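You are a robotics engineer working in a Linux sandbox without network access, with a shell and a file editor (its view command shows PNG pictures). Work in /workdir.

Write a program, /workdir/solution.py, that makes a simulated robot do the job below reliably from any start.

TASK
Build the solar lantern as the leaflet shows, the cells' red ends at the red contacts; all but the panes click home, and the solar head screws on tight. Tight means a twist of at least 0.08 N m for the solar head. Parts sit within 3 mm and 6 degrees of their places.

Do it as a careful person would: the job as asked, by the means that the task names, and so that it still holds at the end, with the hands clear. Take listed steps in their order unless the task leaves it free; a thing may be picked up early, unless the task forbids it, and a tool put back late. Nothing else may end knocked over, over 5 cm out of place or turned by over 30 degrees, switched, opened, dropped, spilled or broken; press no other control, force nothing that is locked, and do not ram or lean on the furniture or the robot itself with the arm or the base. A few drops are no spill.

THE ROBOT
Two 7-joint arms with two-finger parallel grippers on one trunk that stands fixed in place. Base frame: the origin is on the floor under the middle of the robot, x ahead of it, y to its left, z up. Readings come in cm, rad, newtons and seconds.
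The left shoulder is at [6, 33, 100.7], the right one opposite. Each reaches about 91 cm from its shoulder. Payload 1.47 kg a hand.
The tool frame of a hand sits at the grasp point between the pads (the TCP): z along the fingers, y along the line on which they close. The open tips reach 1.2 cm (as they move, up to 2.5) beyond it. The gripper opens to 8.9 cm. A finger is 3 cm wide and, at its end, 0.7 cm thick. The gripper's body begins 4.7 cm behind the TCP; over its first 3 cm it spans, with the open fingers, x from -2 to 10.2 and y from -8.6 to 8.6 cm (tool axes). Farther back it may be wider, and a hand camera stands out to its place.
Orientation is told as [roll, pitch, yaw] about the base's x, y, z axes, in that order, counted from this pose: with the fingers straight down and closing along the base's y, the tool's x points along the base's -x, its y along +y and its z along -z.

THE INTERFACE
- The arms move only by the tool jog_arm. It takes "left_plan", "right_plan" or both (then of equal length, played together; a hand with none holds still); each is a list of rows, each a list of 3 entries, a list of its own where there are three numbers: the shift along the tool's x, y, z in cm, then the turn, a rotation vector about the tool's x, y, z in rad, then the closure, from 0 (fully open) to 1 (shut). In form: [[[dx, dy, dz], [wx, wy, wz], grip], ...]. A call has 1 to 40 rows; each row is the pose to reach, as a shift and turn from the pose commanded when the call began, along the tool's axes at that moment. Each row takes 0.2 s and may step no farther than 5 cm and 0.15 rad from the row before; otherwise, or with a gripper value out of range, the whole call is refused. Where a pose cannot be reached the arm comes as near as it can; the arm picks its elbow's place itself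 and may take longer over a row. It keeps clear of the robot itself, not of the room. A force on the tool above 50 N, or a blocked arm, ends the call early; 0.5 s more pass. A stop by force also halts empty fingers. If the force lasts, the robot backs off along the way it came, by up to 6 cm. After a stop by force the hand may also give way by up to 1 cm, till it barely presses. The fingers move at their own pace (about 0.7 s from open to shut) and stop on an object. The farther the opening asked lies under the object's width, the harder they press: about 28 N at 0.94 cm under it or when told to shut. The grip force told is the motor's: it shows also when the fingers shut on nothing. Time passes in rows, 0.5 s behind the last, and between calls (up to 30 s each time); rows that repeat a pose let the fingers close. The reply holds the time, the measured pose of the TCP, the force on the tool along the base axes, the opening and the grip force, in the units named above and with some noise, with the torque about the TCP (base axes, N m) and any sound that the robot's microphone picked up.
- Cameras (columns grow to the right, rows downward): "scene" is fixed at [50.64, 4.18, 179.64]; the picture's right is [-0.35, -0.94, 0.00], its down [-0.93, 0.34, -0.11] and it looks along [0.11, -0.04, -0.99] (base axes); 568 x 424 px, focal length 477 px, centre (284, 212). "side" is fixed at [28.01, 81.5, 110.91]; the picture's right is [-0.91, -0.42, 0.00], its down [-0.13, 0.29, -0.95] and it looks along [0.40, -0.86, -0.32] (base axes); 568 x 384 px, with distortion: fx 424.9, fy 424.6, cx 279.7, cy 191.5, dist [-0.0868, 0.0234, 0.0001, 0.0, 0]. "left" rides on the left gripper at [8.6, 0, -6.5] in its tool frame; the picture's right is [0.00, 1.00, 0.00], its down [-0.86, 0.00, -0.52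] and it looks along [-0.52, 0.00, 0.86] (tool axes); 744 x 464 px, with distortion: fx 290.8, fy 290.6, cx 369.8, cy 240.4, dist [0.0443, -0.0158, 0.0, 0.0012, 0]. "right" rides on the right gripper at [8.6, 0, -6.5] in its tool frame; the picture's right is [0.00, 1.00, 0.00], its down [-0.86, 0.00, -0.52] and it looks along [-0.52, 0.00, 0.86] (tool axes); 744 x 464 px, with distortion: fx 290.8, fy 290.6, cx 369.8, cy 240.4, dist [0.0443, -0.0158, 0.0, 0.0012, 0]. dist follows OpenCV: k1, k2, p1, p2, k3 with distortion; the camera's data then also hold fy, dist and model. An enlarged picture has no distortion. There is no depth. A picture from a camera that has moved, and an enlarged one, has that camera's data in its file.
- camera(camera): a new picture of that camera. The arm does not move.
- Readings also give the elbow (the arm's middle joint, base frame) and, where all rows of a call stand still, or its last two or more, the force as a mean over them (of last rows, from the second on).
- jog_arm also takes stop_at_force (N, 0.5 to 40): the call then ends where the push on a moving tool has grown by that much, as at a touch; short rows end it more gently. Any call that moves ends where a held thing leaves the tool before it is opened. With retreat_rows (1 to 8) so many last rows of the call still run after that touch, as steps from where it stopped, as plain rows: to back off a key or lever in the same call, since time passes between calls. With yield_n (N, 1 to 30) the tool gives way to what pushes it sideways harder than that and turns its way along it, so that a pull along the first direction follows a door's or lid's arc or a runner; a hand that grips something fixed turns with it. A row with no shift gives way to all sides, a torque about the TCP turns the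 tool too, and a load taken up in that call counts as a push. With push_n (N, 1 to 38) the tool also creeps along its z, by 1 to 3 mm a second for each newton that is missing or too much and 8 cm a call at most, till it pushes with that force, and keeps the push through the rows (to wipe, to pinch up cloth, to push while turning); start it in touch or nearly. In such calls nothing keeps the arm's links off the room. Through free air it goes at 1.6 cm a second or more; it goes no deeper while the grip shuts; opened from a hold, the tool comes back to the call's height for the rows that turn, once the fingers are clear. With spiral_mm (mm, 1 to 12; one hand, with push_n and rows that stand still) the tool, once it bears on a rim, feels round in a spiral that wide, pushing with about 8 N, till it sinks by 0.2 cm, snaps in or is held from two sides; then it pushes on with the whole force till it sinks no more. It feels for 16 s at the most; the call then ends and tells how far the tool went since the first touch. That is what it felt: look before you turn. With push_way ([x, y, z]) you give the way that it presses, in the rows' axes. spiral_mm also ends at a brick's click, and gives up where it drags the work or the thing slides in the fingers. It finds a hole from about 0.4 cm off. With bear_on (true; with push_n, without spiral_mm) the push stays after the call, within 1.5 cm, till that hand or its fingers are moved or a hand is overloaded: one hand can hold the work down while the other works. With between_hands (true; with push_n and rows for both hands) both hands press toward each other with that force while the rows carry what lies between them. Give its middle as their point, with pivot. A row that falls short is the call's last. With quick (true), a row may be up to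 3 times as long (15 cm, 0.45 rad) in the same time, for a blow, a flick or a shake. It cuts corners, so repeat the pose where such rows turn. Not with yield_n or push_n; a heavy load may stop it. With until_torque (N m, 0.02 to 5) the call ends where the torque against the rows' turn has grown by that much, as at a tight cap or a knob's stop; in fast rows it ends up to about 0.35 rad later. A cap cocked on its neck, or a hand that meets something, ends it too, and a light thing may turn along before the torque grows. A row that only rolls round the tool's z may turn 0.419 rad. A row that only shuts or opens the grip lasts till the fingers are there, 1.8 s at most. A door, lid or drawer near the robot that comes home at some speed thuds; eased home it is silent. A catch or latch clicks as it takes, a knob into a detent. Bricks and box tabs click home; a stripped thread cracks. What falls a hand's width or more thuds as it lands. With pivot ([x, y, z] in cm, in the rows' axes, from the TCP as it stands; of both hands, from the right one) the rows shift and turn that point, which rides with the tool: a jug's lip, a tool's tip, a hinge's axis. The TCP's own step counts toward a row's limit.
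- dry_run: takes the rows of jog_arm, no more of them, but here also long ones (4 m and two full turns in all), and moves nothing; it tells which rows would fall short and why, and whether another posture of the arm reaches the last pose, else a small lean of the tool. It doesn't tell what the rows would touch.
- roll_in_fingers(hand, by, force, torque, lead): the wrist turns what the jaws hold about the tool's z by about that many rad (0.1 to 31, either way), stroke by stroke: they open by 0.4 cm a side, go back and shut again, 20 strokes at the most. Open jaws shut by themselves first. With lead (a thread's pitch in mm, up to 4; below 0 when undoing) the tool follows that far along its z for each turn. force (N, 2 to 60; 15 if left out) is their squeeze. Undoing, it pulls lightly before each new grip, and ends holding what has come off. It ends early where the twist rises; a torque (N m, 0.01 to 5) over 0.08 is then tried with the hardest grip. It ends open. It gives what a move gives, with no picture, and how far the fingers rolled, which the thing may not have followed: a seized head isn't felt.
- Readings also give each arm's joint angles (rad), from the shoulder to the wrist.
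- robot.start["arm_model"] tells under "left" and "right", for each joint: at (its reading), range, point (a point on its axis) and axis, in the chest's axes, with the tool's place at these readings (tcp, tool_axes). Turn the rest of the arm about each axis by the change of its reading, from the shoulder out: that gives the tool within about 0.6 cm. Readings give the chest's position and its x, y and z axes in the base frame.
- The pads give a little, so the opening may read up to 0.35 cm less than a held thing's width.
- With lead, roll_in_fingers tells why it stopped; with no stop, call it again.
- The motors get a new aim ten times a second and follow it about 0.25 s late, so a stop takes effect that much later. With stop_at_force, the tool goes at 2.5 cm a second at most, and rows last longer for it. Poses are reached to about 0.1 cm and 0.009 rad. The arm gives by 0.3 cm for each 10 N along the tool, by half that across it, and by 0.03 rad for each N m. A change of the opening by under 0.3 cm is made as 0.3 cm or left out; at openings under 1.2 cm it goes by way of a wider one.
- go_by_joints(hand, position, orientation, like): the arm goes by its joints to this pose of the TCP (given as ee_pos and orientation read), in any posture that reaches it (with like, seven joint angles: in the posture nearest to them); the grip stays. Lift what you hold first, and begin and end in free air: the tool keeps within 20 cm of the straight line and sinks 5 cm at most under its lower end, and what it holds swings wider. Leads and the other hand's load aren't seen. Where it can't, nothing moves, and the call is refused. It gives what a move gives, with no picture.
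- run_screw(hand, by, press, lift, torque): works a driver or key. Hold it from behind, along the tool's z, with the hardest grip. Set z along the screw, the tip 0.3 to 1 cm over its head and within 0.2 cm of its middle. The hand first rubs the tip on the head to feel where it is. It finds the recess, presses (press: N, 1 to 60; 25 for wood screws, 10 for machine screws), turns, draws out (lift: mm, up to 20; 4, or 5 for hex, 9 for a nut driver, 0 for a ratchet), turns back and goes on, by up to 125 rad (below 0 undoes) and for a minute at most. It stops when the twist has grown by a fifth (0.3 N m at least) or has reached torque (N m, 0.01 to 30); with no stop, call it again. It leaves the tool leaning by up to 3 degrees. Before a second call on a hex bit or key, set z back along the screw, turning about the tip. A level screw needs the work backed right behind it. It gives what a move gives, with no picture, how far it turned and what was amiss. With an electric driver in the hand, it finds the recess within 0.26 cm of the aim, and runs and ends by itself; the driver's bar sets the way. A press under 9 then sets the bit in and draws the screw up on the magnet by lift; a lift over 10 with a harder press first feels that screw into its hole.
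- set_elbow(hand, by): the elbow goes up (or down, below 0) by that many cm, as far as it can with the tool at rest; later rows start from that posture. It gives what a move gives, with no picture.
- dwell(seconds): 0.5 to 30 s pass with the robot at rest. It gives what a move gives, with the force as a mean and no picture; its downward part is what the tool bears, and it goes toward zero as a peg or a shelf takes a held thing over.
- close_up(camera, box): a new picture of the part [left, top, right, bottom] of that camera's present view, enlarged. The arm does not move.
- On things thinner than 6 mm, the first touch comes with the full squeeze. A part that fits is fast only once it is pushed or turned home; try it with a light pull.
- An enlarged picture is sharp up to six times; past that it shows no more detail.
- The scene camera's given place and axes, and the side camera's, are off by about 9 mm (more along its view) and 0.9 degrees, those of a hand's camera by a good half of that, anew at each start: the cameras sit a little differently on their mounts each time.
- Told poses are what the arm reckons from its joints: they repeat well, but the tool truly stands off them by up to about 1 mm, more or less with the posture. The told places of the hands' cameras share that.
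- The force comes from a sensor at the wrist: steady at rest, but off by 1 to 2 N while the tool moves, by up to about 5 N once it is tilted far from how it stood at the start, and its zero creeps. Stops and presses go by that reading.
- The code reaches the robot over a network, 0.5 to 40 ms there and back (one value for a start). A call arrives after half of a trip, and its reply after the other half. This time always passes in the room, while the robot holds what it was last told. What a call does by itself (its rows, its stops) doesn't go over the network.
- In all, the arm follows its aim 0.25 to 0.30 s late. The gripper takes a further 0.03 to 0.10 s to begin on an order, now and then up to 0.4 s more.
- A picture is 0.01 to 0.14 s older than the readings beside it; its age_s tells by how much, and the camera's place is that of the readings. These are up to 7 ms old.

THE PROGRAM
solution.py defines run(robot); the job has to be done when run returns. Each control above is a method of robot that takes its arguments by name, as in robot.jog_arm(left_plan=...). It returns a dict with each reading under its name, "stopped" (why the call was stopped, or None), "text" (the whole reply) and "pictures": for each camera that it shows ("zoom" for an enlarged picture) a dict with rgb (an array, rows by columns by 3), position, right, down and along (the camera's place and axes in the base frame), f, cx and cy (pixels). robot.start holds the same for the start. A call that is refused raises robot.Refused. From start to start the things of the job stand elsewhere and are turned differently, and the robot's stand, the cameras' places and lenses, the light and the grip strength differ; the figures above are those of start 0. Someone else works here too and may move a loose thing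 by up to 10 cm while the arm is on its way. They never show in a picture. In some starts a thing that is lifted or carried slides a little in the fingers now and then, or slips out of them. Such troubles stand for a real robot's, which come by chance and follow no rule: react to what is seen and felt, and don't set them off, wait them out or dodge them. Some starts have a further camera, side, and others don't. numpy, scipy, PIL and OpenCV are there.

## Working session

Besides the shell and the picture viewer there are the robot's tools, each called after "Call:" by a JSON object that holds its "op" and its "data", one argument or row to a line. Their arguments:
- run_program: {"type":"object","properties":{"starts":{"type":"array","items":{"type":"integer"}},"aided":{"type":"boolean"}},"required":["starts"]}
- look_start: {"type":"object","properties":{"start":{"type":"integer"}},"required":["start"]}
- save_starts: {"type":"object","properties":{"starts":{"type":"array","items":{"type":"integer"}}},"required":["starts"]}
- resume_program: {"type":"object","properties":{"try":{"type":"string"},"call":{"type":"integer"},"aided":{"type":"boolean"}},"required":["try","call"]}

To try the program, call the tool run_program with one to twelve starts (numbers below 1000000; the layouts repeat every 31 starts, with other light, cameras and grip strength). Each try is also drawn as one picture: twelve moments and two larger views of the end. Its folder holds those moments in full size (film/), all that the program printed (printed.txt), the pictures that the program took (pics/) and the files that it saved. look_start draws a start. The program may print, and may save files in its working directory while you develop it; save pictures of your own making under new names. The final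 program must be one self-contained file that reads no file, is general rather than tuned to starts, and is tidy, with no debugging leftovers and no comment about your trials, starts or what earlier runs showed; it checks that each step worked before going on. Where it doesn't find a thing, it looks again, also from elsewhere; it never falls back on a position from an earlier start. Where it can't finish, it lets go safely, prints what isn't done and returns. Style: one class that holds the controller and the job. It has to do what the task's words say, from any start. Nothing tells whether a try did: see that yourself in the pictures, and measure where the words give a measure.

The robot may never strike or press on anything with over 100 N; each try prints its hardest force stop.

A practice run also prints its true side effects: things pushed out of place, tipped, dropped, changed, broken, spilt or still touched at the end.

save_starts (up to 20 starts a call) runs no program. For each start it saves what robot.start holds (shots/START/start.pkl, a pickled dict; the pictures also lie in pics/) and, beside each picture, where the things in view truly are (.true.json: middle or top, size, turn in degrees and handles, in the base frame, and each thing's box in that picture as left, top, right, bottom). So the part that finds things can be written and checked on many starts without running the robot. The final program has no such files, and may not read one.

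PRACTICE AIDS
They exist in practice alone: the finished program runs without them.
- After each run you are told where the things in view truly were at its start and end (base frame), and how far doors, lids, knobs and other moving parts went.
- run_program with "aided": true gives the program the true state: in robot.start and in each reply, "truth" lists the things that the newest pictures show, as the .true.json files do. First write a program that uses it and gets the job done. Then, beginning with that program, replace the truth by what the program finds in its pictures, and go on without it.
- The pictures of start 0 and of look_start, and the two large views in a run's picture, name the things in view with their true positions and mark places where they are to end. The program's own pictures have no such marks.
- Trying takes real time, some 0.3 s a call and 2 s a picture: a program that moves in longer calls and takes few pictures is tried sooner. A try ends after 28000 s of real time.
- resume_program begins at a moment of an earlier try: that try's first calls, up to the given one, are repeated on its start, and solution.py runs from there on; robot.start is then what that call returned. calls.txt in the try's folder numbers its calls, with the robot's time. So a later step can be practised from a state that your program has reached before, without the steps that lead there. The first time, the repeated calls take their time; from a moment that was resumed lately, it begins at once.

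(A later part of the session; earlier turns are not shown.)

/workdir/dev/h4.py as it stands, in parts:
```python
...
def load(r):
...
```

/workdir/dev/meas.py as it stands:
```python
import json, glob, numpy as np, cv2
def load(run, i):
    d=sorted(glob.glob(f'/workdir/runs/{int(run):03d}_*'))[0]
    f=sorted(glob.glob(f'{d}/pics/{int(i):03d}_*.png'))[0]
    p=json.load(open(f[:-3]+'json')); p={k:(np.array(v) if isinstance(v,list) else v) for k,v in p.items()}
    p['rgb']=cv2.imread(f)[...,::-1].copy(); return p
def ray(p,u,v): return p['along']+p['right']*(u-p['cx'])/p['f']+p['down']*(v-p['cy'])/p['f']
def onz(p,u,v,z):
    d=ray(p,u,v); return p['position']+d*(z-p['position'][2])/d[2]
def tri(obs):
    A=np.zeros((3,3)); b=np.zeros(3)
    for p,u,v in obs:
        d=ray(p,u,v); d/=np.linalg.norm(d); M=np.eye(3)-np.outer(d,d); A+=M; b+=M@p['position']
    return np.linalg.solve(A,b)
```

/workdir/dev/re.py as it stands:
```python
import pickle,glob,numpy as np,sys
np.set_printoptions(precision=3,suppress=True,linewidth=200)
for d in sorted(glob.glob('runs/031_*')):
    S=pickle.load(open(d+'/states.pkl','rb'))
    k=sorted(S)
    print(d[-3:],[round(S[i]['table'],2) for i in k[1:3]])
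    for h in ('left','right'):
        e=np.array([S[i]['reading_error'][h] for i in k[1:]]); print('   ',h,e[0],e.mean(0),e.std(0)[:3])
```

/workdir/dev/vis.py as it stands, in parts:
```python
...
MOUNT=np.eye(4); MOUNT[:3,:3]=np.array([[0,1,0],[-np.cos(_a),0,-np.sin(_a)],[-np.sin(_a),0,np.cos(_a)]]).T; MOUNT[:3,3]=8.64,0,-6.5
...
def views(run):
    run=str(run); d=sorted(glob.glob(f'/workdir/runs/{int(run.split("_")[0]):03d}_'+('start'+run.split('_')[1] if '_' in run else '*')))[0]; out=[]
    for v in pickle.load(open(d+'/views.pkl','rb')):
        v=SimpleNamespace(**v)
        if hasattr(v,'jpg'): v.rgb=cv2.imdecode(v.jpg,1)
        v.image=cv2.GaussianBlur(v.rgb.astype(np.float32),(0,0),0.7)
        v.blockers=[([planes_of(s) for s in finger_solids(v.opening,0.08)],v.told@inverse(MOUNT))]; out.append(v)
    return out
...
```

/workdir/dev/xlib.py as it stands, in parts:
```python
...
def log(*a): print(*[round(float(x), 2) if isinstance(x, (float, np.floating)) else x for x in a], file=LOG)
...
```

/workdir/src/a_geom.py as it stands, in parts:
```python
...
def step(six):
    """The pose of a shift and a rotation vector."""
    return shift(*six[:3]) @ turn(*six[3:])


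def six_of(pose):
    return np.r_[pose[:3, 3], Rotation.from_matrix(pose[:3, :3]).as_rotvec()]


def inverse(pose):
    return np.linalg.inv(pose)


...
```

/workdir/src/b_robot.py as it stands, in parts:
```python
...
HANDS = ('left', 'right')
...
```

```bash
cd /workdir && cat src/b_search.py
```

```text
# ------------------------------------------------------------------ finding things by their colours

COLOURS = ('dark', 'white', 'warm', 'red', 'green', 'blue')


def ramp(values, low, high):
    return np.clip((values - low) / (high - low), 0, 1)


def sample(view, layers, points):
    """The layers' values at points in the base frame, and whether the picture shows these points."""
    columns, rows = np.moveaxis(np.rint(project(view, points)[0]).astype(int), -1, 0)
    height, width = view.open.shape
    shown = (columns >= 0) & (columns < width) & (rows >= 0) & (rows < height)
    columns, rows = columns * shown, rows * shown
    return layers[rows, columns], shown & view.open[rows, columns]


def colour_layers(view, table):
    """How much each pixel has of each of the COLOURS, measured against the grey of the table round it."""
    red, green, blue = np.moveaxis(np.log(view.image + 4), 2, 0)
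    tints = np.dstack([(red + green + blue) / 3, red - blue, green - (red + blue) / 2])
    values, shown = sample(view, tints, np.mgrid[45:75, -45:50, 0:1].reshape(3, -1).T + (0, 0, table))
    level, warm, green = np.moveaxis(tints - np.median(values[shown] if shown.sum() > 100 else tints.reshape(-1, 3), axis=0), 2, 0)
    grey = 1 - ramp(np.abs(warm) + np.abs(green), 0.2, 0.4)
    plain = np.where((np.abs(level) < 0.35) & (grey > 0.9), level, 0)[::8, ::8]
    level = level - cv2.resize(ndimage.median_filter(plain, 21), level.shape[::-1])
    return np.dstack([ramp(-level, 0.2, 0.55) * grey, ramp(level, -0.05, 0.35) * grey, ramp(warm, 0.2, 0.5), ramp(warm / 2 - green, 0.25, 0.6),
                      ramp(green - np.abs(warm) / 2, 0.1, 0.4), ramp(-warm, 0.08, 0.28)]).astype(np.float32)


def masked(view, things, margin):
    """The view without what lies within margin pixels of the things: pairs of a convex solid's corners and its pose."""
    mask = np.ones(view.image.shape[:2], np.uint8)
    for corners, pose in things:
        pixels, depth = project(view, carry(pose, corners))
        if depth.min() > 0.5 or margin:
            cv2.fillConvexPoly(mask, cv2.convexHull(pixels.round().astype(np.int32)), 0)
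    return SimpleNamespace(**{**vars(view), 'open': view.open & (ndimage.minimum_filter(mask, 2 * margin + 1) > 0)})


def make_view(picture, hand, told, mount_error, opening, table):
    """A picture with its camera's pose, its colours, and what the fingers hide of it."""
    tool, fingers = told @ inverse(MOUNT), finger_solids(opening, 0.08)
    image = cv2.GaussianBlur(picture['rgb'].astype(np.float32), (0, 0), 0.7)
    view = SimpleNamespace(hand=hand, told=told, pose=told @ mount_error, focal=picture['f'], centre=np.array([picture['cx'], picture['cy']]),
                           image=image, open=np.ones(image.shape[:2], bool), blockers=[([planes_of(solid) for solid in fingers], tool)])
    view = masked(view, [(solid, tool) for solid in fingers], 4)
    view.colours = colour_layers(view, table)
    return view


def resting(kind, rest):
    """The pose of a thing that lies so on z = 0, its middle over the origin."""
    corners = carry(rest, kind.model.corners)
    low, high = corners.min(0), corners.max(0)
    return shift(*-(low + high)[:2] / 2, -low[2]) @ rest


def probes(kind, lie):
    """Points on a thing that lies so, with the weights of the colours expected there.

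    They come in fours: one for each of its two colours, and two beside it, where its main colour should have ended.
    """
    corners = carry(lie, kind.model.corners)
    pitch, floor = max(np.ptp(corners, axis=0).max() / 45, 0.15), corners[:, 2].min()
    low, high = corners.min(0) - (3, 3, 0), corners.max(0) + (3, 3, 0)
    grid = np.stack(np.meshgrid(*(np.arange(a + pitch / 2, b, pitch) for a, b in zip(low, high)), indexing='ij'), -1)
    full = inside(kind.model.solids, carry(inverse(lie), grid.reshape(-1, 3)), pitch / 4).reshape(grid.shape[:3])
    covered = full.any(2)
    distance, nearest = ndimage.distance_transform_edt(~covered, return_indices=True)
    height = np.where(full, grid[..., 2] - floor, 0).max(2)[tuple(nearest)]
    top = np.dstack([grid[:, :, 0, :2], floor + np.where(covered, height, height / 2)])
    beyond = distance - np.clip(0.4 * height / pitch, 2.5, 1.6 / pitch + 1)
    names = np.where(covered, kind.colour, np.where((beyond > 0) & (beyond < 2), 'other', 'any')).astype(object)
    for colour, planes in kind.marks:
        names[covered & inside([planes], carry(inverse(lie), top.reshape(-1, 3))).reshape(covered.shape)] = colour
    colours = sorted(set(names.ravel()) - {'any', 'other'})
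    four = colours + [kind.colour] * (2 - len(colours)) + ['other'] * 2
    random = np.random.default_rng(0)
    points = np.stack([random.choice(top[names == name], 24) for name in four], 1).reshape(-1, 3)
    weights = [np.equal(COLOURS, kind.colour if name == 'other' else name) for name in four]
    return points, np.tile(weights, (24, 1)).astype(np.float32)


def likeness(views, points, weights):
    """For each point: how much it has of the colours, weighted, as a mean over the pictures that show it."""
    total, count = 0.0, 0
    for view in views:
        values, shown = sample(view, view.colours, points)
        total, count = total + (values * weights).sum(-1) * shown, count + shown
    return total / np.maximum(count, 1)


def resemblance(views, trials, points, weights):
    """How like a thing the pictures are at each trial (x, y, yaw) of its probes: 1 at best."""
    scores = []
    for batch in np.array_split(trials, 1 + len(trials) * len(points) // 50000):
        flat = (batch[:, :1] + 1j * batch[:, 1:2]) + np.exp(1j * batch[:, 2:]) * (points[:, 0] + 1j * points[:, 1])
        values = likeness(views, np.dstack([flat.real, flat.imag, np.broadcast_to(points[:, 2], flat.shape)]), weights)
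        fours = values.reshape(len(batch), len(points) // 4, 4).mean(1)
        scores.append(np.sort(fours[:, :2]) @ (0.7, 0.3) - fours[:, 2:].mean(1))
    return np.concatenate(scores)


def likely_poses(views, kind, lie, region, taken, count=4):
    """The poses in a region (two corners), outside the boxes taken, at which the colours are most like the thing's; with their scores."""
    points, weights = probes(kind, lie)
    width, length = np.sort(np.ptp(carry(lie, kind.model.corners), axis=0)[:2])
    pitch = float(np.clip(width / 7, 0.5, 1.0))
    period = 2 * PI / (kind.turns or 12) if abs(lie[2, 2]) > 0.9 else 2 * PI
    spots = np.mgrid[region[0][0]:region[1][0]:pitch, region[0][1]:region[1][1]:pitch].reshape(2, -1).T
    spots = spots[distance_from(taken, spots) > 0]
    yaws = np.arange(0, period, min(2 * pitch / length, 0.3))
    trials = np.c_[np.repeat(spots, len(yaws), axis=0), np.tile(yaws, len(spots))]
    for many in (4, 12, 32, 96):
        scores = resemblance(views, trials, points[:many], weights[:many])
        best = np.argsort(-scores)[:max(len(trials) // 6, 2000)]
        trials, scores = trials[best], scores[best]
    found = []
    while len(trials) and len(found) < count and scores[0] > max(0.15, found[0][0] / 2 if found else 0):
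        found.append((float(scores[0]), shift(*trials[0, :2]) @ turn(z=trials[0, 2]) @ lie))
        apart = np.linalg.norm(trials[:, :2] - trials[0, :2], axis=1) > max(width / 2, 2.0)
        trials, scores = trials[apart], scores[apart]
    return found


def over_table(view, beyond, table):
    """The view without what is seen against the boxes beyond the table's edges."""
    height, width = view.open.shape
    spots = on_level(view, np.mgrid[:width:4, :height:4].T.reshape(-1, 2), table)[:, :2]
    mask = (distance_from(beyond, spots) > 0).reshape(math.ceil(height / 4), -1)
    return SimpleNamespace(**{**vars(view), 'open': view.open & mask.repeat(4, 0).repeat(4, 1)[:height, :width]})


def colour_grid(views, colour, others, points):
    """How well the pictures agree that the points have a colour which none of the other things explains; -1 within these."""
    alike = [(piece, other.pose) for other in others if other.kind.colour == colour for piece in other.kind.model.pieces]
    total, count = 0.0, 0
    for view in views:
        values, shown = sample(masked(view, alike, 1), view.colours[..., COLOURS.index(colour)], points)
        total, count = total + values * shown, count + shown
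    grid = (total / np.maximum(count, 2.3)) ** 2
    for other in others:
        near = (np.abs(carry(inverse(other.pose @ other.kind.box), points[grid > 0.1])) < 1).all(1)
        cells = tuple(np.argwhere(grid > 0.1)[near].T)
        grid[cells] = np.where(inside(other.kind.model.solids, carry(inverse(other.pose), points[cells])), -1, grid[cells])
    return grid


def body_probes(kind, random):
    """Points in a thing with their colours, and points round it."""
    model = kind.model
    low, high = model.corners.min(0) - 1.3, model.corners.max(0) + 1.3
    points, hull = random.uniform(low, high, (60000, 3)), [planes_of(model.corners)]
    around = points[inside(hull, points, 1.3) & ~inside(hull, points, 0.7)]
    within = points[inside(model.solids, points, -0.1)]
    reach = np.linalg.norm(within - (low + high) / 2, axis=1) ** 2
    within = random.choice(within, 96, p=reach / reach.sum())
    colours = np.full(len(within), kind.colour, object)
    for colour, planes in kind.marks:
        colours[inside([planes], within)] = colour
    return within, colours, random.choice(around, 96)


def tumbled_poses(views, kind, others, middle):
    """The poses, turned any way, round a point on the table in which a thing best fills the space that has its colours.

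    With them comes a function that tells how well it does so in a given pose.
    """
    random, pitch, shape = np.random.default_rng(0), 0.4, (110, 110, 66)
    corner = middle - pitch * np.array([55, 55, 2])
    cells = corner + pitch * np.moveaxis(np.indices(shape, np.float32), 0, -1)
    within, colours, around = body_probes(kind, random)
    names, layer = np.unique([*colours, kind.colour], return_inverse=True)
    sharp = np.array([colour_grid(views, name, others, cells) for name in names])
    sharp[..., :2] = -1
    soft = ndimage.gaussian_filter(np.where(sharp < 0, sharp, ndimage.maximum_filter(sharp, (1, 3, 3, 3))), (0, 1, 1, 1))
    centre = within.mean(0)

    def score(grids, rotations, places, many):
        points = np.r_[within[:many], around[:many // 2]] - centre
        index = np.clip(np.rint((points @ rotations.transpose(0, 2, 1) + places[:, None] - corner) / pitch).astype(int), 0, np.array(shape) - 1)
        values = grids[(np.r_[layer[:many], [layer[-1]] * (many // 2)], *np.moveaxis(index, 2, 0))]
        return values[:, :many].mean(1) - 0.5 * np.maximum(values[:, many:], 0).mean(1)

    turns = Rotation.random(200000, random_state=0)
    turns = turns[turns.apply((0, 0, 1))[:, 2] > (0.5 if kind.rests[0] is UPRIGHT else -0.5)][:48000]
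    rotations, weights = turns.as_matrix(), np.maximum(sharp[layer[-1]], 1e-3).ravel() ** 3
    places = random.choice(cells.reshape(-1, 3), len(turns), p=weights / weights.sum()) - turns.apply(random.choice(within, len(turns)) - centre)
    scores = score(soft, rotations, places, 24)
    for grids, keep, many, size in ((soft, 1200, 32, 1.0), (soft, 500, 48, 0.6), (sharp, 250, 96, 0.3), (sharp, 120, 96, 0.15)):
        best = np.argsort(-scores)[:keep]
        rotations, places = rotations[best], places[best]
        scores = score(grids, rotations, places, many)
        for _ in range(50):
            twist = random.normal(0, size / np.linalg.norm(within - centre, axis=1).mean(), (keep, 3))
            trial = Rotation.from_rotvec(twist).as_matrix() @ rotations, places + random.normal(0, size / 2, (keep, 3))
            trial_scores = score(grids, *trial, many)
            better = trial_scores > scores
            rotations[better], places[better], scores[better] = trial[0][better], trial[1][better], trial_scores[better]
    found = []
    for k in np.argsort(-scores):
        pose = shift(*places[k] - rotations[k] @ centre)
        pose[:3, :3] = rotations[k]
        outline = spatial.KDTree(carry(pose, kind.model.edges[:, :3]))
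        if len(found) < 8 and all(outline.query(carry(other, kind.model.edges[::7, :3]))[0].mean() > 0.25 for other in found):
            found.append(pose)
    sharp = np.maximum(sharp, 0)
    return found, lambda pose: float(score(sharp, pose[None, :3, :3], carry(pose, [centre]), 96)[0])


def straight_edge(views, frame, reach, length):
    """The frame moved along its x, by reach at most, and turned a little, onto an edge that is darker on its -x side."""
    offsets, slopes, along = np.meshgrid(np.arange(0, reach, 0.3), np.linspace(-0.1, 0.1, 11), np.linspace(-length, length, 30) / 2,
                                         indexing='ij')
    total, count = 0.0, 0
    for view in views:
        logs = np.log(view.image.mean(2) + 4)
        (outer, first), (inner, second) = (
            sample(view, logs, carry(frame, np.stack([offsets + slopes * along + side, along, 0 * along], -1))) for side in (-0.5, 0.5))
        total, count = total + (inner - outer) * (first & second), count + (first & second)
    contrast = np.clip(total / np.maximum(count, 1), -0.1, 0.3).mean(2)
    best = np.unravel_index((ndimage.gaussian_filter(contrast, 1) * (1 - 3 * np.abs(slopes[..., 0]))).argmax(), contrast.shape)
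    return frame @ shift(offsets[best][0]) @ turn(z=-slopes[best][0])


def leaflet_foot(views, table):
    """The middle of the leaflet's lower edge, x pointing away from the robot: blank paper with two dark pictures rises behind it."""
    blank = np.array([-19.5, -17.5, -15.5, -5, -3, 3, 4.5, 16, 18, 19.5])
    marks = ([(1.2, y, 2.1, 'white', 1) for y in blank] + [(2.5, y, 4.3, 'white', 1) for y in blank] +
             [(x, y, 0, 'white', -1) for x in (-1, -2.5) for y in blank] +
             [(x, side * y, x * 1.73, 'dark', 1) for x in (1.4, 2.6) for y in (8.8, 11.8) for side in (1, -1)])
    poses = [shift(x, y, table) @ turn(z=yaw) for x in np.arange(60, 106) for y in range(-26, 27, 2) for yaw in np.arange(-0.4, 0.41, 0.05)]
    points = np.array([(*mark[:3], 1) for mark in marks]) @ np.array(poses).transpose(0, 2, 1)
    weights = np.array([np.equal(COLOURS, colour) * sign for *_, colour, sign in marks])
    return poses[likeness(views, points[..., :3], weights).sum(1).argmax()]


def room_boxes(views, table):
    """Boxes round the wall that runs along the table's right edge and round the leaflet, which leans back."""
    edge = straight_edge([view for view in views if view.hand == 'right'], shift(65, -68, table) @ turn(z=PI / 2), 28, 35)
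    return [edge @ cuboid((-20, -0.9), (-80, 80), (-70, 90)),
            leaflet_foot(views, table) @ shift(-1.5) @ turn(y=PI / 6) @ cuboid((0, 6), (-22.5, 22.5), (0, 32))]


def toward_contacts(view, pose):
    """The base's pose, turned by quarters till its x points to the red contacts."""
    contacts = [(x, side * y, 2.8) for x in (2.7, 3.0, 3.3) for y in (1.1, 1.4, 1.8, 2.1) for side in (1, -1)]
    weights = np.tile(np.equal(COLOURS, 'red'), (len(contacts), 1))
    return max((pose @ turn(z=k * PI / 2) for k in range(4)), key=lambda turned: likeness([view], carry(turned, contacts), weights).sum())
```

```bash
cd /workdir && mv dev/re.py dev/rde.py && rm -rf dev/__pycache__/re.* && python3 dev/rde.py; python3 - <<'E'
import pickle,cv2,numpy as np
V=pickle.load(open('/workdir/runs/031_start125/views.pkl','rb'))
ims=[cv2.imdecode(v['jpg'],1) for v in V if v['tag'] in ('c384','c386','c388','c392','c419','c423')]
print([v['tag'] for v in V][-25:])
ims=[cv2.resize(i,(600,374)) for i in ims]
cv2.imwrite('/workdir/view/m.png',np.vstack([np.hstack(ims[:3]),np.hstack(ims[3:6])]))
E
```

```text
109 [np.float64(74.24), np.float64(73.84)]
    left [-0.051 -0.07  -0.102  0.001 -0.     0.001] [-0.038 -0.065 -0.093  0.002 -0.001  0.   ] [0.015 0.02  0.016]
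    right [-0.117 -0.002  0.052  0.001  0.    -0.   ] [-0.125  0.028  0.073  0.002 -0.     0.   ] [0.011 0.015 0.017]
111 [np.float64(74.01), np.float64(73.91)]
    left [-0.073 -0.065 -0.104  0.001 -0.    -0.001] [-0.052 -0.064 -0.089  0.    -0.    -0.   ] [0.021 0.018 0.018]
    right [-0.11   0.019  0.054  0.001  0.     0.001] [-0.102  0.016  0.052  0.    -0.     0.   ] [0.013 0.012 0.013]
112 [np.float64(73.53), np.float64(73.91)]
    left [ 0.046  0.026 -0.061 -0.    -0.    -0.   ] [ 0.076  0.035 -0.091  0.    -0.     0.   ] [0.019 0.015 0.019]
    right [ 0.111 -0.032  0.107  0.    -0.001 -0.   ] [ 0.087 -0.067  0.08  -0.    -0.    -0.   ] [0.015 0.017 0.013]
114 [np.float64(73.77), np.float64(73.86)]
    left [ 0.047  0.005 -0.063  0.001 -0.     0.001] [ 0.061  0.016 -0.062  0.002  0.    -0.   ] [0.023 0.011 0.012]
    right [ 0.061 -0.049  0.048  0.002  0.    -0.   ] [ 0.055 -0.058  0.054  0.001  0.     0.   ] [0.009 0.016 0.011]
116 [np.float64(74.06), np.float64(73.87)]
    left [ 0.031  0.044 -0.075 -0.    -0.002  0.   ] [ 0.055  0.075 -0.06   0.    -0.002  0.001] [0.012 0.021 0.025]
    right [ 0.097 -0.013  0.06  -0.    -0.002  0.001] [ 0.106 -0.014  0.057 -0.001 -0.002  0.001] [0.014 0.009 0.01 ]
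122 [np.float64(73.62), np.float64(73.96)]
    left [ 0.055  0.067 -0.075  0.    -0.    -0.   ] [ 0.044  0.043 -0.08   0.001 -0.001 -0.   ] [0.022 0.022 0.017]
    right [ 0.14  -0.004  0.085 -0.     0.    -0.001] [ 0.118 -0.009  0.07   0.    -0.    -0.001] [0.023 0.013 0.023]
123 [np.float64(73.93), np.float64(73.61)]
    left [-0.2    0.036 -0.299 -0.001 -0.    -0.   ] [-0.062  0.017 -0.271 -0.001 -0.    -0.   ] [0.133 0.118 0.068]
    right [-0.106  0.066  0.047 -0.001 -0.002 -0.   ] [-0.081  0.055  0.052 -0.001 -0.001 -0.001] [0.022 0.02  0.015]
124 [np.float64(73.98), np.float64(73.87)]
    left [ 0.032 -0.047 -0.115 -0.001 -0.     0.   ] [ 0.073 -0.06  -0.099  0.    -0.001 -0.001] [0.022 0.017 0.02 ]
    right [-0.029 -0.104  0.062  0.001 -0.    -0.   ] [-0.022 -0.118  0.074  0.001 -0.001 -0.   ] [0.018 0.015 0.012]
125 [np.float64(74.11), np.float64(73.91)]
    left [ 0.037  0.068 -0.089 -0.001 -0.001  0.001] [ 0.017  0.072 -0.074 -0.    -0.     0.   ] [0.019 0.016 0.016]
    right [ 0.27   0.09  -0.06  -0.001 -0.     0.001] [ 0.229  0.073 -0.056 -0.001 -0.     0.001] [0.078 0.06  0.028]
126 [np.float64(74.22), np.float64(73.99)]
    left [ 0.014 -0.1   -0.081 -0.001 -0.002  0.001] [ 0.034 -0.073 -0.091 -0.    -0.     0.001] [0.021 0.014 0.04 ]
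    right [-0.056 -0.09   0.033 -0.001 -0.002  0.002] [-0.059 -0.09   0.06  -0.    -0.     0.001] [0.017 0.014 0.015]
['c349', 'c350', 'c354', 'c355', 'c359', 'c367', 'c369', 'c375', 'c380', 'c384', 'c386', 'c388', 'c392', 'c399', 'c401', 'c405', 'c410', 'c419', 'c421', 'c423', 'c427', 'c434', 'c436', 'c438', 'c443']
```

View /workdir/view/m.png

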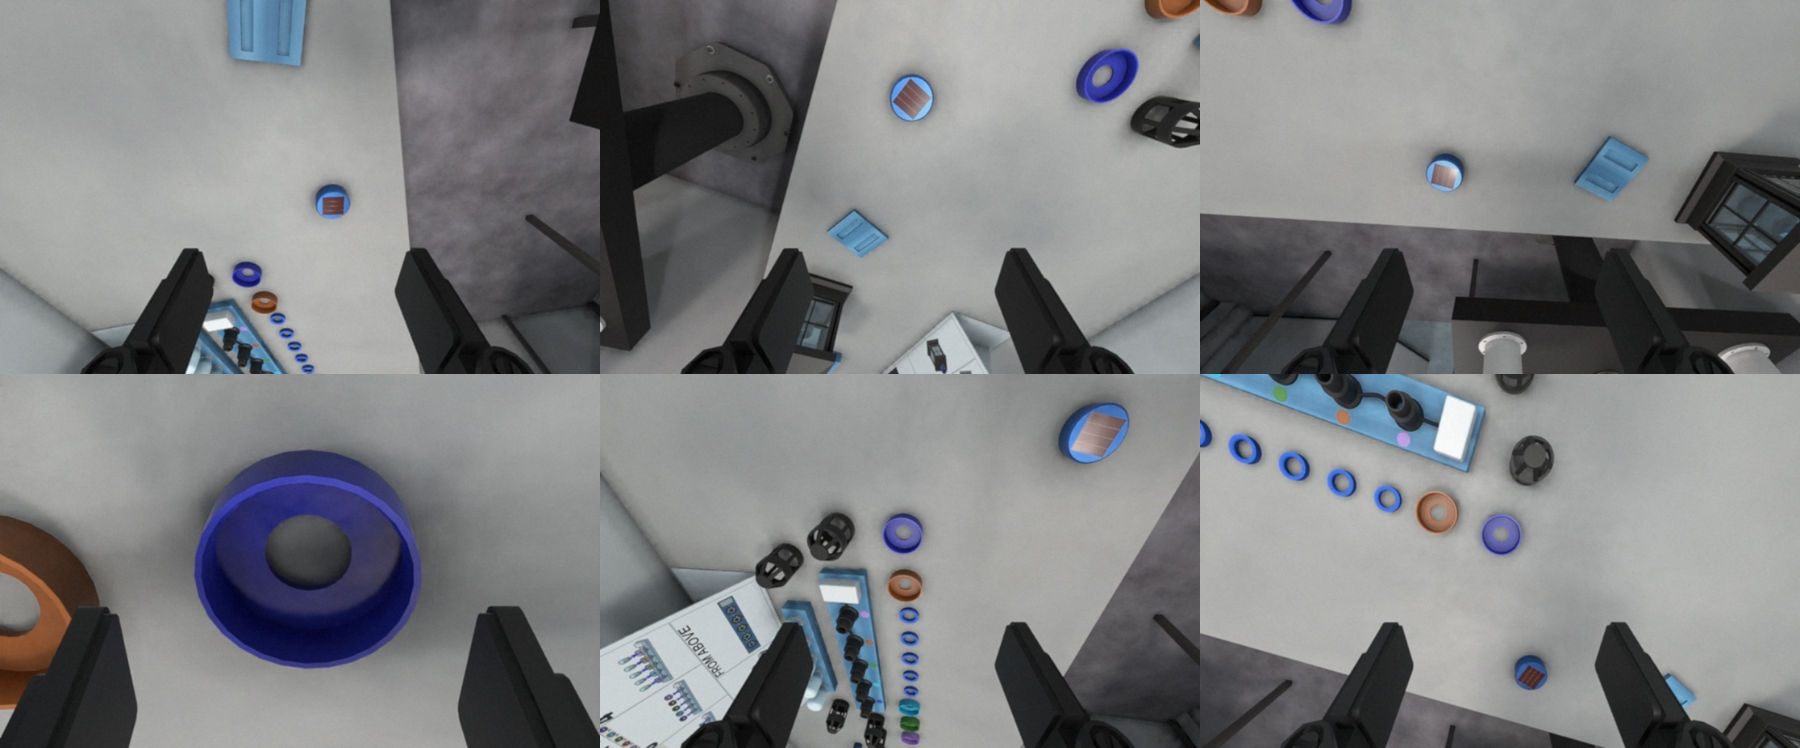

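```bash
cd /workdir && cat > dev/mnt.py <<'E'
import pickle,glob,numpy as np,json,os
from scipy.spatial.transform import Rotation as R
np.set_printoptions(precision=3,suppress=True,linewidth=200)
DOWN=np.diag([-1.,1,-1])
for d in sorted(glob.glob('shots/*'),key=lambda d:int(d.split('/')[1]))[:40]:
    S=pickle.load(open(d+'/start.pkl','rb')); out=[]
    for h in ('left','right'):
        p=S['pictures'][h]; Rt=R.from_euler('xyz',S[h+'_orientation']).as_matrix()@DOWN
        C=np.c_[p['right'],p['down'],p['along']]
        M=R.from_rotvec([0,-0.5434,0]).as_matrix()@R.from_rotvec([0,0,np.pi/2]).as_matrix()
        out+=[Rt.T@(np.array(p['position'])-S[h+'_ee_pos'])-[8.64,0,-6.5], R.from_matrix(M.T@Rt.T@C).as_rotvec()]
    print(d[6:],*out,np.array(S['chest position']))
print(S.keys()); print({k:v for k,v in S['pictures']['left'].items() if k!='rgb'}); print(S['text'][:1500])
E
python3 dev/mnt.py
```

```text
0 [ 0.04 -0.07  0.07] [-0.    -0.001  0.002] [ 0.07   0.027 -0.07 ] [ 0.    -0.001  0.001] [  0.01   0.02 100.7 ]
1 [-0.043  0.089  0.079] [ 0.    -0.     0.002] [-0.15   0.083 -0.1  ] [ 0.    -0.001  0.001] [ -0.    -0.   100.72]
2 [0.152 0.088 0.248] [-0.001 -0.001 -0.001] [-0.13 -0.01 -0.05] [ 0.    -0.001 -0.002] [ -0.02   0.01 100.69]
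3 [ 0.06 -0.03  0.11] [ 0.001 -0.    -0.   ] [ 0.1    0.103 -0.1  ] [ 0.001 -0.001 -0.001] [ -0.01   0.   100.7 ]
4 [ 0.02  -0.035  0.11 ] [0.    0.001 0.001] [ 0.103  0.031 -0.032] [ 0.001 -0.001  0.   ] [ -0.     0.   100.71]
5 [-0.073  0.097  0.073] [ 0.    -0.001 -0.001] [-0.08  0.01 -0.08] [ 0.    -0.001 -0.001] [  0.01   0.   100.69]
6 [ 0.04  -0.073  0.08 ] [-0.001 -0.     0.001] [ 0.11   0.013 -0.09 ] [-0.001 -0.001  0.   ] [  0.01   0.01 100.68]
7 [-0.05 -0.06  0.11] [ 0.002 -0.001  0.001] [ 0.04  -0.133 -0.09 ] [ 0.003 -0.     0.001] [  0.    -0.02 100.7 ]
8 [-0.08  0.01  0.06] [-0.001  0.001  0.   ] [-0.09  -0.057 -0.08 ] [-0.002  0.001  0.   ] [ -0.01  -0.   100.7 ]
9 [ 0.05 -0.01  0.07] [ 0.001 -0.001 -0.   ] [ 0.037  0.09  -0.047] [ 0.001 -0.001 -0.   ] [ -0.02  -0.03 100.7 ]
10 [ 0.06  -0.037  0.08 ] [-0.001 -0.001 -0.001] [ 0.05  0.08 -0.05] [-0.001 -0.001 -0.   ] [ -0.01  -0.01 100.7 ]
11 [0.05  0.029 0.1  ] [0.    0.001 0.002] [ 0.02   0.063 -0.08 ] [0.001 0.001 0.001] [ -0.01  -0.01 100.69]
12 [0.01 0.09 0.09] [ 0. -0.  0.] [-0.103  0.063 -0.077] [ 0.001  0.    -0.001] [ -0.01   0.   100.7 ]
13 [-0.07 -0.04  0.04] [ 0.    -0.001  0.   ] [ 0.01 -0.1  -0.08] [ 0.001 -0.001  0.001] [  0.    -0.   100.71]
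14 [ 0.01 -0.09  0.08] [ 0.    -0.001  0.001] [ 0.097 -0.023 -0.087] [ 0.001 -0.     0.001] [ -0.02   0.   100.68]
15 [-0.04  -0.044  0.08 ] [ 0.    -0.001  0.001] [ 0.07 -0.08 -0.04] [ 0.    -0.001  0.002] [  0.     0.   100.71]
16 [ 0.077 -0.04   0.113] [0.    0.001 0.   ] [ 0.1   0.06 -0.08] [0. 0. 0.] [ -0.01  -0.   100.69]
17 [-0.04  -0.064  0.04 ] [ 0.001 -0.    -0.001] [ 0.14  -0.086  0.02 ] [-0.001  0.    -0.   ] [ -0.02  -0.01 100.7 ]
18 [0.03 0.04 0.09] [-0.001 -0.     0.   ] [-0.06   0.117 -0.1  ] [-0.001  0.001 -0.   ] [ -0.01   0.01 100.69]
19 [ 0.05  -0.065  0.08 ] [-0.001 -0.    -0.   ] [ 0.07  0.02 -0.05] [ 0.    -0.    -0.001] [  0.01  -0.   100.7 ]
20 [-0.08  -0.033  0.07 ] [-0.001  0.002  0.002] [-0.02 -0.12 -0.07] [-0.002  0.002  0.002] [ -0.02   0.   100.7 ]
21 [-0.09 -0.02  0.09] [ 0.    -0.001  0.001] [ 0.   -0.1  -0.05] [ 0.001 -0.001 -0.   ] [  0.02   0.01 100.71]
22 [-0.07 -0.01  0.08] [ 0.002 -0.002  0.001] [-0.05  -0.127 -0.09 ] [ 0.001 -0.001 -0.   ] [ -0.     0.01 100.72]
23 [-0.023 -0.042  0.053] [-0.001 -0.001  0.   ] [ 0.07 -0.06 -0.03] [-0.002  0.     0.   ] [  0.     0.   100.67]
24 [ 0.07  -0.027  0.06 ] [-0.    -0.003  0.001] [ 0.05  0.07 -0.07] [ 0.    -0.002 -0.   ] [  0.     0.01 100.69]
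25 [0.1   0.025 0.08 ] [-0.    -0.001  0.002] [ 0.03  0.14 -0.08] [-0.    -0.001  0.002] [ -0.02   0.01 100.69]
26 [-0.09 -0.02  0.07] [-0.    -0.001 -0.002] [-0.03 -0.07 -0.08] [ 0.001 -0.001 -0.001] [  0.01   0.01 100.7 ]
27 [0.06 0.04 0.05] [-0.002 -0.001 -0.001] [ 0.027  0.11  -0.097] [-0.001 -0.001 -0.001] [ -0.    -0.02 100.71]
28 [ 0.04  -0.058  0.11 ] [-0.002  0.001  0.002] [ 0.09  0.02 -0.09] [-0.001  0.001  0.001] [  0.01  -0.   100.68]
29 [-0.08 -0.02  0.08] [ 0.001  0.    -0.002] [-0.02 -0.07 -0.04] [ 0.001 -0.    -0.002] [  0.01   0.02 100.69]
30 [-0.08  0.01  0.06] [0.    0.    0.001] [-0.04 -0.07 -0.03] [0.001 0.001 0.002] [ -0.01  -0.02 100.69]
dict_keys(['stopped', 'text', 'clock', 'left_ee_pos', 'left_orientation', 'left_ft_force', 'left_ft_torque', 'left_grip_width', 'left_grasp_force', 'left_joint angles', 'left_elbow', 'right_ee_pos', 'right_orientation', 'right_ft_force', 'right_ft_torque', 'right_grip_width', 'right_grasp_force', 'right_joint angles', 'right_elbow', 'chest position', 'chest axes', 'pictures', 'arm_model'])
{'position': array([ 36.1 ,  12.17, 108.49]), 'right': array([0.001, 1.   , 0.001]), 'down': array([ 0.856, -0.001,  0.517]), 'along': array([ 0.517,  0.   , -0.856]), 'f': 290.8, 'cx': 369.8, 'cy': 240.4, 'fy': 290.6, 'dist': array([ 0.044, -0.016,  0.   ,  0.001,  0.   ]), 'model': 'radial', 'age_s': 0.042}
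clock: 0.0
left_ee_pos: [44.66, 12.16, 102.05]
left_orientation: [0.0, 0.0, 0.0]
left_ft_force: [0.0, 0.0, 0.0]
left_ft_torque: [0.0, 0.0, 0.0]
left_grip_width: 8.88
left_grasp_force: 0.1
left_joint angles: [0.712, -0.133, -0.204, 2.028, -0.028, 1.243, -2.623]
left_elbow: [7.6, 33.01, 130.41]
right_ee_pos: [39.84, -30.45, 105.84]
right_orientation: [0.0, 0.0, 0.0]
right_ft_force: [0.0, 0.0, 0.0]
right_ft_torque: [0.0, 0.0, 0.0]
right_grip_width: 8.88
right_grasp_force: 0.1
right_joint angles: [-0.848, -0.658, 0.672, 2.21, 0.393, 1.484, 2.819]
right_elbow: [-1.3, -19.81, 126.4]
chest position: [-0.01, -0.02, 100.69]
chest axes: [[1.0, 0.0, 0.0], [0.0, 1.0, 0.0], [0.0, 0.0, 1.0]]
```

```bash
cd /workdir && head -c 1500 runs/031_start123/calls.txt; ls runs/031_start123 runs/031_start123/pics | head -40; cat dev/vis.py | head -40
```

```text
1 4.1 s go_by_joints
2 8.3 s go_by_joints
3 8.3 s close_up
4 9.8 s go_by_joints
5 9.8 s close_up
6 11.8 s go_by_joints
7 13.0 s go_by_joints
8 13.0 s close_up
9 14.4 s go_by_joints
10 14.5 s close_up
11 23.1 s go_by_joints
12 23.1 s close_up
13 27.0 s go_by_joints
14 27.0 s close_up
15 31.1 s go_by_joints
16 31.1 s close_up
17 33.9 s go_by_joints
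18 33.9 s close_up
19 37.9 s go_by_joints
20 41.5 s go_by_joints
21 41.5 s close_up
22 44.5 s go_by_joints
23 44.5 s close_up
24 48.3 s go_by_joints
25 48.3 s close_up
26 51.4 s go_by_joints
27 51.4 s close_up
28 76.8 s go_by_joints
29 78.7 s go_by_joints
30 78.8 s close_up
31 88.9 s go_by_joints
32 90.5 s go_by_joints
33 90.6 s close_up
34 101.5 s go_by_joints
35 103.4 s go_by_joints
36 103.4 s close_up
37 117.9 s jog_arm
38 120.6 s go_by_joints
39 123.0 s go_by_joints
40 125.6 s jog_arm
41 127.6 s jog_arm
42 131.7 s jog_arm
43 133.4 s jog_arm
44 139.2 s jog_arm
45 140.6 s jog_arm
46 142.7 s go_by_joints
47 145.1 s jog_arm
48 145.1 s close_up
49 146.5 s jog_arm
50 148.7 s jog_arm
51 149.8 s jog_arm
52 151.2 s jog_arm
53 152.4 s jog_arm
54 153.8 s go_by_joints
55 155.7 s jog_arm
56 155.7 s close_up
57 158.4 s jog_arm
58 160.9 s jog_arm
59 162.1 s jog_arm
60 163.6 s jog_arm
61 163.7 s close_up
62 166.8 s jog_arm
63 167.9 s jog_arm
64 170.0 s go_by_joints
65 171.1 s jog_arm
66 171.1 s close_up
67 172.9 s jog_arm
68 175.1 s jog_arm
69 176.5 s jog_arm
70 177.8 s jog_arm
71 179.1 s jog_arm
72 180.4 s go_by_joints
73 182.3 s jog_arm
74 182runs/031_start123:
calls.txt
cases.pkl
film
film.png
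fits.pkl
log.txt
pics
printed.txt
solution.py
states.pkl
views.pkl
world.pkl

runs/031_start123/pics:
000_left.json
000_left.png
000_right.json
000_right.png
000_scene.json
000_scene.png
000_side.json
000_side.png
004_zoom.json
004_zoom.png
006_zoom.json
006_zoom.png
009_zoom.json
009_zoom.png
012_zoom.json
012_zoom.png
015_zoom.json
015_zoom.png
017_zoom.json
017_zoom.png
020_zoom.json
020_zoom.png
022_zoom.json
022_zoom.png
026_zoom.json
import sys, glob, json, pickle
sys.path.insert(0,'/workdir/dev')
import os
for f in sorted(glob.glob('/workdir/src/[ab]_*.py')): exec(compile(open(f).read(), f, 'exec'))
from meas import load
np.set_printoptions(precision=3,suppress=True,linewidth=180)
def mkview(p, fix=np.eye(4)):
    T=np.eye(4); U,_,V=np.linalg.svd(np.c_[p['right'],p['down'],p['along']]); T[:3,:3]=U@V; T[:3,3]=p['position']
    return SimpleNamespace(told=T,pose=T@fix,focal=p['f'],centre=np.array([p['cx'],p['cy']]),rgb=p['rgb'],image=cv2.GaussianBlur(p['rgb'].astype(np.float32),(0,0),0.7),blockers=[])
def overlay(view, items, up=2, gamma=0.6, blockers=()):
    im=np.clip(255*(view.rgb[...,::-1]/255.)**gamma,0,255).astype(np.uint8)
    im=cv2.resize(im,None,fx=up,fy=up,interpolation=cv2.INTER_CUBIC)
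    for model,pose in items:
        e=seen_edges(view,model,pose,[*blockers,*view.blockers])
        if not len(e): continue
        err,merit,_,_=edge_errors(view,e,pose,0.02)
        for (u,v),m in zip(project(view,carry(pose,e[:,:3]))[0],merit):
            cv2.circle(im,(int(((u+.5)*up-.5)*16),int(((v+.5)*up-.5)*16)),14 if up>1 else 8,(0,255,0) if m>0.3 else (0,0,255),-1,cv2.LINE_AA,4)
    return im
def ptri(obs):
    """obs: (view, pose, u, v) -> point in model axes"""
    A=np.zeros((3,3)); b=np.zeros(3)
    for v,T,x,y in obs:
        C=inverse(T)@v.pose; d=C[:3,:3]@np.r_[(np.array([x,y])-v.centre)/v.focal,1]; d/=np.linalg.norm(d); M=np.eye(3)-np.outer(d,d); A+=M; b+=M@C[:3,3]
    return np.linalg.solve(A,b)
def pplane(v,T,x,y,axis,val):
    C=inverse(T)@v.pose; d=C[:3,:3]@np.r_[(np.array([x,y])-v.centre)/v.focal,1]
    return C[:3,3]+d*(val-C[axis,3])/d[axis]
def score(M,views,poses,tol):
    s=0
    for v,T in zip(views,poses):
        e=seen_edges(v,M,T,v.blockers)
        if len(e): s+=(edge_errors(v,e,T,tol)[1]-0.25).sum()
    return s
def dims(make,par,views,poses,names=None,steps=(0.06,0.03,0.015),refit=None):
    for st in steps:
        for n in names or par:
            c={}
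            def f(k):
                if k not in c:
```

```bash
cd /workdir && cat > dev/cal2.py <<'E'
"""calibration with the camera's told place against the tool reading"""
from vis import *
import re
TRUE={109:(71,-6),111:(75.6,-1.6),112:(74.4,-.3),114:(73.8,.3),116:(69,.4),122:(79.4,3.8),123:(68.5,-.9),124:(79,-4.8),125:(68.5,2.8),126:(69.4,-10.1)}
def cal(sights,guess,doubt):
    def misfit(values):
        errors, base = dict(zip(HANDS, values[:12].reshape(2, 6))), guess @ step(values[12:])
        return np.concatenate([six_of(inverse(base) @ told @ step(errors[hand]) @ seen) / (0.04, 0.04, 0.05, 0.005, 0.005, 0.003) for hand, told, seen in sights] +
                              [error / (0.5, 0.5, 0.5, 0.01, 0.01, 0.01) for error in errors.values()] + [values[14:17] / (doubt, 0.002, 0.002)])
    v=optimize.least_squares(misfit, optimize.least_squares(misfit, np.zeros(18)).x, loss='soft_l1').x
    r=misfit(v)[:6*len(sights)].reshape(-1,6)*(0.04, 0.04, 0.05, 0.005, 0.005, 0.003)
    return (guess@step(v[12:]))[:3,3],np.sqrt((r**2).mean(0))[:3]
for s,t in TRUE.items():
    d=f'/workdir/runs/031_start{s}'; S=pickle.load(open(d+'/states.pkl','rb')); S=S[sorted(S)[1]]
    P=[(m[1],np.array(m[2].split(),float)) for m in re.finditer(r'go_b (.) \[(.*?)\]',open(d+'/log.txt').read())][:30]
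    new=[]
    for h,told,seen in S['sights']:
        tool=told@inverse(MOUNT); p=min((p for k,p in P if k==h[0]),key=lambda p:np.linalg.norm(p-tool[:3,3])); tool[:3,3]=p; new.append((h,tool@MOUNT,seen))
    g=S['things'][0][1].copy(); g[2,3]=74
    a,b=cal(S['sights'],g,0.003),cal(new,g,0.003); c,e=cal(S['sights'],g,3),cal(new,g,3)
    print(s,a[0][:2]-t,a[1],'|',b[0][:2]-t,b[1],'| free z',round(c[0][2],2),round(e[0][2],2))
E
cd dev; python3 cal2.py
```

```text
109 [-0.034 -0.008] [0.041 0.058 0.021] | [0.039 0.011] [0.014 0.024 0.015] | free z 74.38 74.04
111 [-0.05  -0.018] [0.052 0.077 0.03 ] | [ 0.013 -0.003] [0.061 0.05  0.017] | free z 74.02 73.89
112 [0.112 0.003] [0.072 0.094 0.039] | [ 0.021 -0.004] [0.035 0.064 0.024] | free z 73.4 73.7
114 [0.011 0.027] [0.043 0.043 0.038] | [-0.051  0.045] [0.016 0.061 0.029] | free z 73.67 73.91
116 [ 0.175 -0.004] [0.068 0.105 0.022] | [ 0.078 -0.039] [0.022 0.073 0.019] | free z 74.37 74.4
122 [ 0.205 -0.039] [0.14  0.015 0.02 ] | [ 0.116 -0.072] [0.088 0.031 0.023] | free z 73.43 73.5
123 [-0.046 -0.137] [0.02  0.02  0.029] | [ 0.015 -0.147] [0.055 0.018 0.024] | free z 73.83 73.42
124 [ 0.063 -0.06 ] [0.036 0.03  0.026] | [0.026 0.024] [0.024 0.028 0.021] | free z 73.97 74.06
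125 [0.002 0.058] [0.042 0.02  0.048] | [-0.047  0.021] [0.031 0.048 0.04 ] | free z 74.22 74.14
126 [-0.046 -0.114] [0.021 0.06  0.03 ] | [-0.029 -0.042] [0.03  0.033 0.028] | free z 74.34 74.27
```

```bash
cd /workdir && sed -n '/TABLE/,/STEP .* cell/p' runs/031_start111/log.txt | grep -v "cand " | cut -c1-200 | head -70
```

```text
    TABLE -0.1 73.91 [ 0.13  0.03  0.08 -0.7  -0.2  -0.43] [ 0.49 -0.41  0.01 -0.01  0.17  0.  ] [75.57 -1.62 73.91]
    39 123s jog_ l [56.07 38.08 80.5 ] F [ 0.   0.  -0.2] w 0.0 j3 -0.0  
STEP 39 prepare_site 
PICK battery cover left call 39 [56.67 -5.09 73.92] -> [68.   37.   73.91] cost 0.86
    40 128s jog_ l [56.08 38.08 80.47] F [ 0.   0.  -0.1] w 3.61 j3 0.0  
    41 130s jog_ l [56.1  38.09 84.04] F [-0.1  0.1  0.1] w 3.61 j3 -0.0  
    42 131s go_b l [56.66 -5.14 83.9 ] F [ 0.  -0.1 -0.1] w 3.61 j3 0.01  
    43 133s jog_ l [56.77 -5.   81.07] F [ 0.  -0.1  0. ] w 3.61 j3 0.02 {'stop_at_force': 8} 
      fit battery cover [14] [ 0.15 -0.03  0.07  0.    0.   -0.02] 0.81
    45 134s jog_ l [56.92 -5.02 80.35] F [-0.1  0.   0. ] w 3.61 j3 0.02  
    46 137s jog_ l [56.85 -4.97 77.19] F [-0.1 -0.1  0. ] w 3.61 j3 0.02 {'stop_at_force': 5} 
    47 138s jog_ l [56.86 -4.98 77.23] F [ 0.1 -0.1  0.6] w 2.21 j3 0.02  
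    48 140s jog_ l [56.85 -4.99 81.17] F [-0.2  0.  -0.5] w 2.21 j3 0.02  
    49 141s jog_ l [56.85 -4.98 84.67] F [-0.7  0.2 -0.6] w 2.21 j3 0.02  
    50 143s go_b l [66.69 36.76 84.63] F [ 0.   0.  -0.3] w 2.21 j3 -0.0  
    51 146s jog_ l [67.95 37.18 81.15] F [-0.1  0.  -0.2] w 2.21 j3 0.0 {'stop_at_force': 8} 
      fit battery cover [15] [ 0.04 -0.04 -0.02  0.   -0.   -0.01] 0.79
      fit battery cover [15] [ 0.04 -0.04 -0.02  0.   -0.   -0.01] 0.8
    53 148s jog_ l [68.06 37.   79.41] F [-0.1  0.  -0.2] w 2.21 j3 0.0 {'stop_at_force': 5} ['stopped in row 7 (left hand): touch']
  MISHAP 148.5 stopped in row 7 (left hand): the force on the tool changed by as much as was asked; the commanded pose now lies on the row's line, as far along as the tool got
    54 150s jog_ l [67.95 37.07 82.39] F [ 0.1 -0.4 -0.5] w 2.21 j3 0.0  
      fit battery cover [16] [ 0.01  0.   -0.02 -0.   -0.01  0.  ] 0.84
      fit battery cover [16] [ 0.01 -0.   -0.   -0.   -0.02  0.  ] 0.84
PICK battery cover left call 55 [68.   37.04 79.16] -> [68.   37.   73.91] cost 0.04
    56 152s jog_ l [67.93 37.08 84.64] F [-0.2 -0.1 -0.7] w 2.21 j3 0.0  
    57 152s go_b l [67.89 36.97 84.59] F [-0.1 -0.1 -0.3] w 2.21 j3 0.0  
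    58 154s jog_ l [67.93 37.05 81.02] F [-0.2 -0.1 -0.2] w 2.21 j3 0.0 {'stop_at_force': 8} 
      fit battery cover [17] [ 0.01 -0.   -0.   -0.   -0.01  0.  ] 0.85
      fit battery cover [17] [ 0.   -0.    0.01 -0.   -0.01  0.  ] 0.85
    60 157s jog_ l [67.99 36.97 79.41] F [ 0.1 -0.2  0.4] w 2.21 j3 0.0 {'stop_at_force': 5} ['stopped in row 6 (left hand): touch']
  MISHAP 156.8 stopped in row 6 (left hand): the force on the tool changed by as much as was asked; the commanded pose now lies on the row's line, as far along as the tool got
    61 158s jog_ l [68.   37.02 82.44] F [ 0.1  0.  -0.6] w 2.21 j3 0.0  
      fit battery cover [18] [-0.  0.  0. -0. -0.  0.] 0.83
      fit battery cover [18] [-0.01  0.    0.01 -0.   -0.    0.  ] 0.83
    63 160s jog_ l [67.98 37.02 84.58] F [-0.1 -0.2 -0.6] w 2.21 j3 0.0  
    64 162s go_b l [ 48.05  21.01 106.91] F [ 0.2 -0.4 -0.4] w 2.21 j3 -0.01  
    66 165s go_b l [ 66.03  21.   106.96] F [ 0.1 -1.  -0.5] w 2.21 j3 -0.03  
    68 167s go_b l [ 41.96  36.   105.05] F [ 0.1  0.  -0.2] w 2.21 j3 -0.0  
    69 170s go_b r [ 66.02 -20.96 106.96] F [-0.8  0.3  0.2] w 8.88 j3 0.06  
    review base 0.83
    review roof 0.68
    review pane rack 0.75
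    review pane 0.96
    review pane 0.86
    review pane 0.74
    review pane 0.61
    review post holder 0.86
    review post 0.8
    review post 0.82
    review post 0.77
    review post 0.0
    review cell 0.6
    review cell 0.68
    review cell rest 0.75
    review solar head 0.0
    71 175s go_b r [59.13 25.04 98.89] F [-0.4  0.1  0.1] w 8.88 j3 0.02  
    review candle 0.91
PICK battery cover left call 72 [68.05 37.   79.24] -> [61.    5.   73.91] cost 0.29
    73 179s go_b r [ 42.08 -31.91 104.98] F [-0.5  0.  -0.1] w 8.88 j3 0.0  
    74 182s go_b l [60.88  5.05 84.59] F [-0.4  0.2 -0.4] w 2.21 j3 0.01  
    75 185s jog_ l [60.97  5.15 81.06] F [-0.1  0.  -0.3] w 2.21 j3 0.01 {'stop_at_force': 8} 
      fit battery cover [23] [-0.01 -0.    0.    0.   -0.   -0.  ] 0.82
      fit battery cover [23] [-0.01 -0.    0.01  0.   -0.   -0.  ] 0.82
    77 187s jog_ l [60.91  5.06 78.57] F [-0.1 -0.1 -0.2] w 2.21 j3 0.02 {'stop_at_force': 5} 
    78 190s jog_ l [60.99  5.12 77.22] F [-0.1  0.   0.3] w 2.21 j3 0.01 {'stop_at_force': 3} ['stopped in row 10 (left hand): touch']
    79 191s jog_ l [60.99  5.12 77.21] F [-0.2  0.   0. ] w 2.77 j3 0.01  
    80 192s jog_ l [60.97  5.14 81.23] F [ 0.  -0.2  0. ] w 2.77 j3 0.02  
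      fit battery cover [24] [0.02 0.06 0.09 0.   0.   0.01] 0.82
PICK battery cover left call 81 [61.02  5.06 74.  ] -> [58.    8.   73.91] cost 0.96
    82 200s jog_ l [60.97  5.14 81.24] F [ 0.1 -0.1 -0.2] w 3.56 j3 0.02  
```

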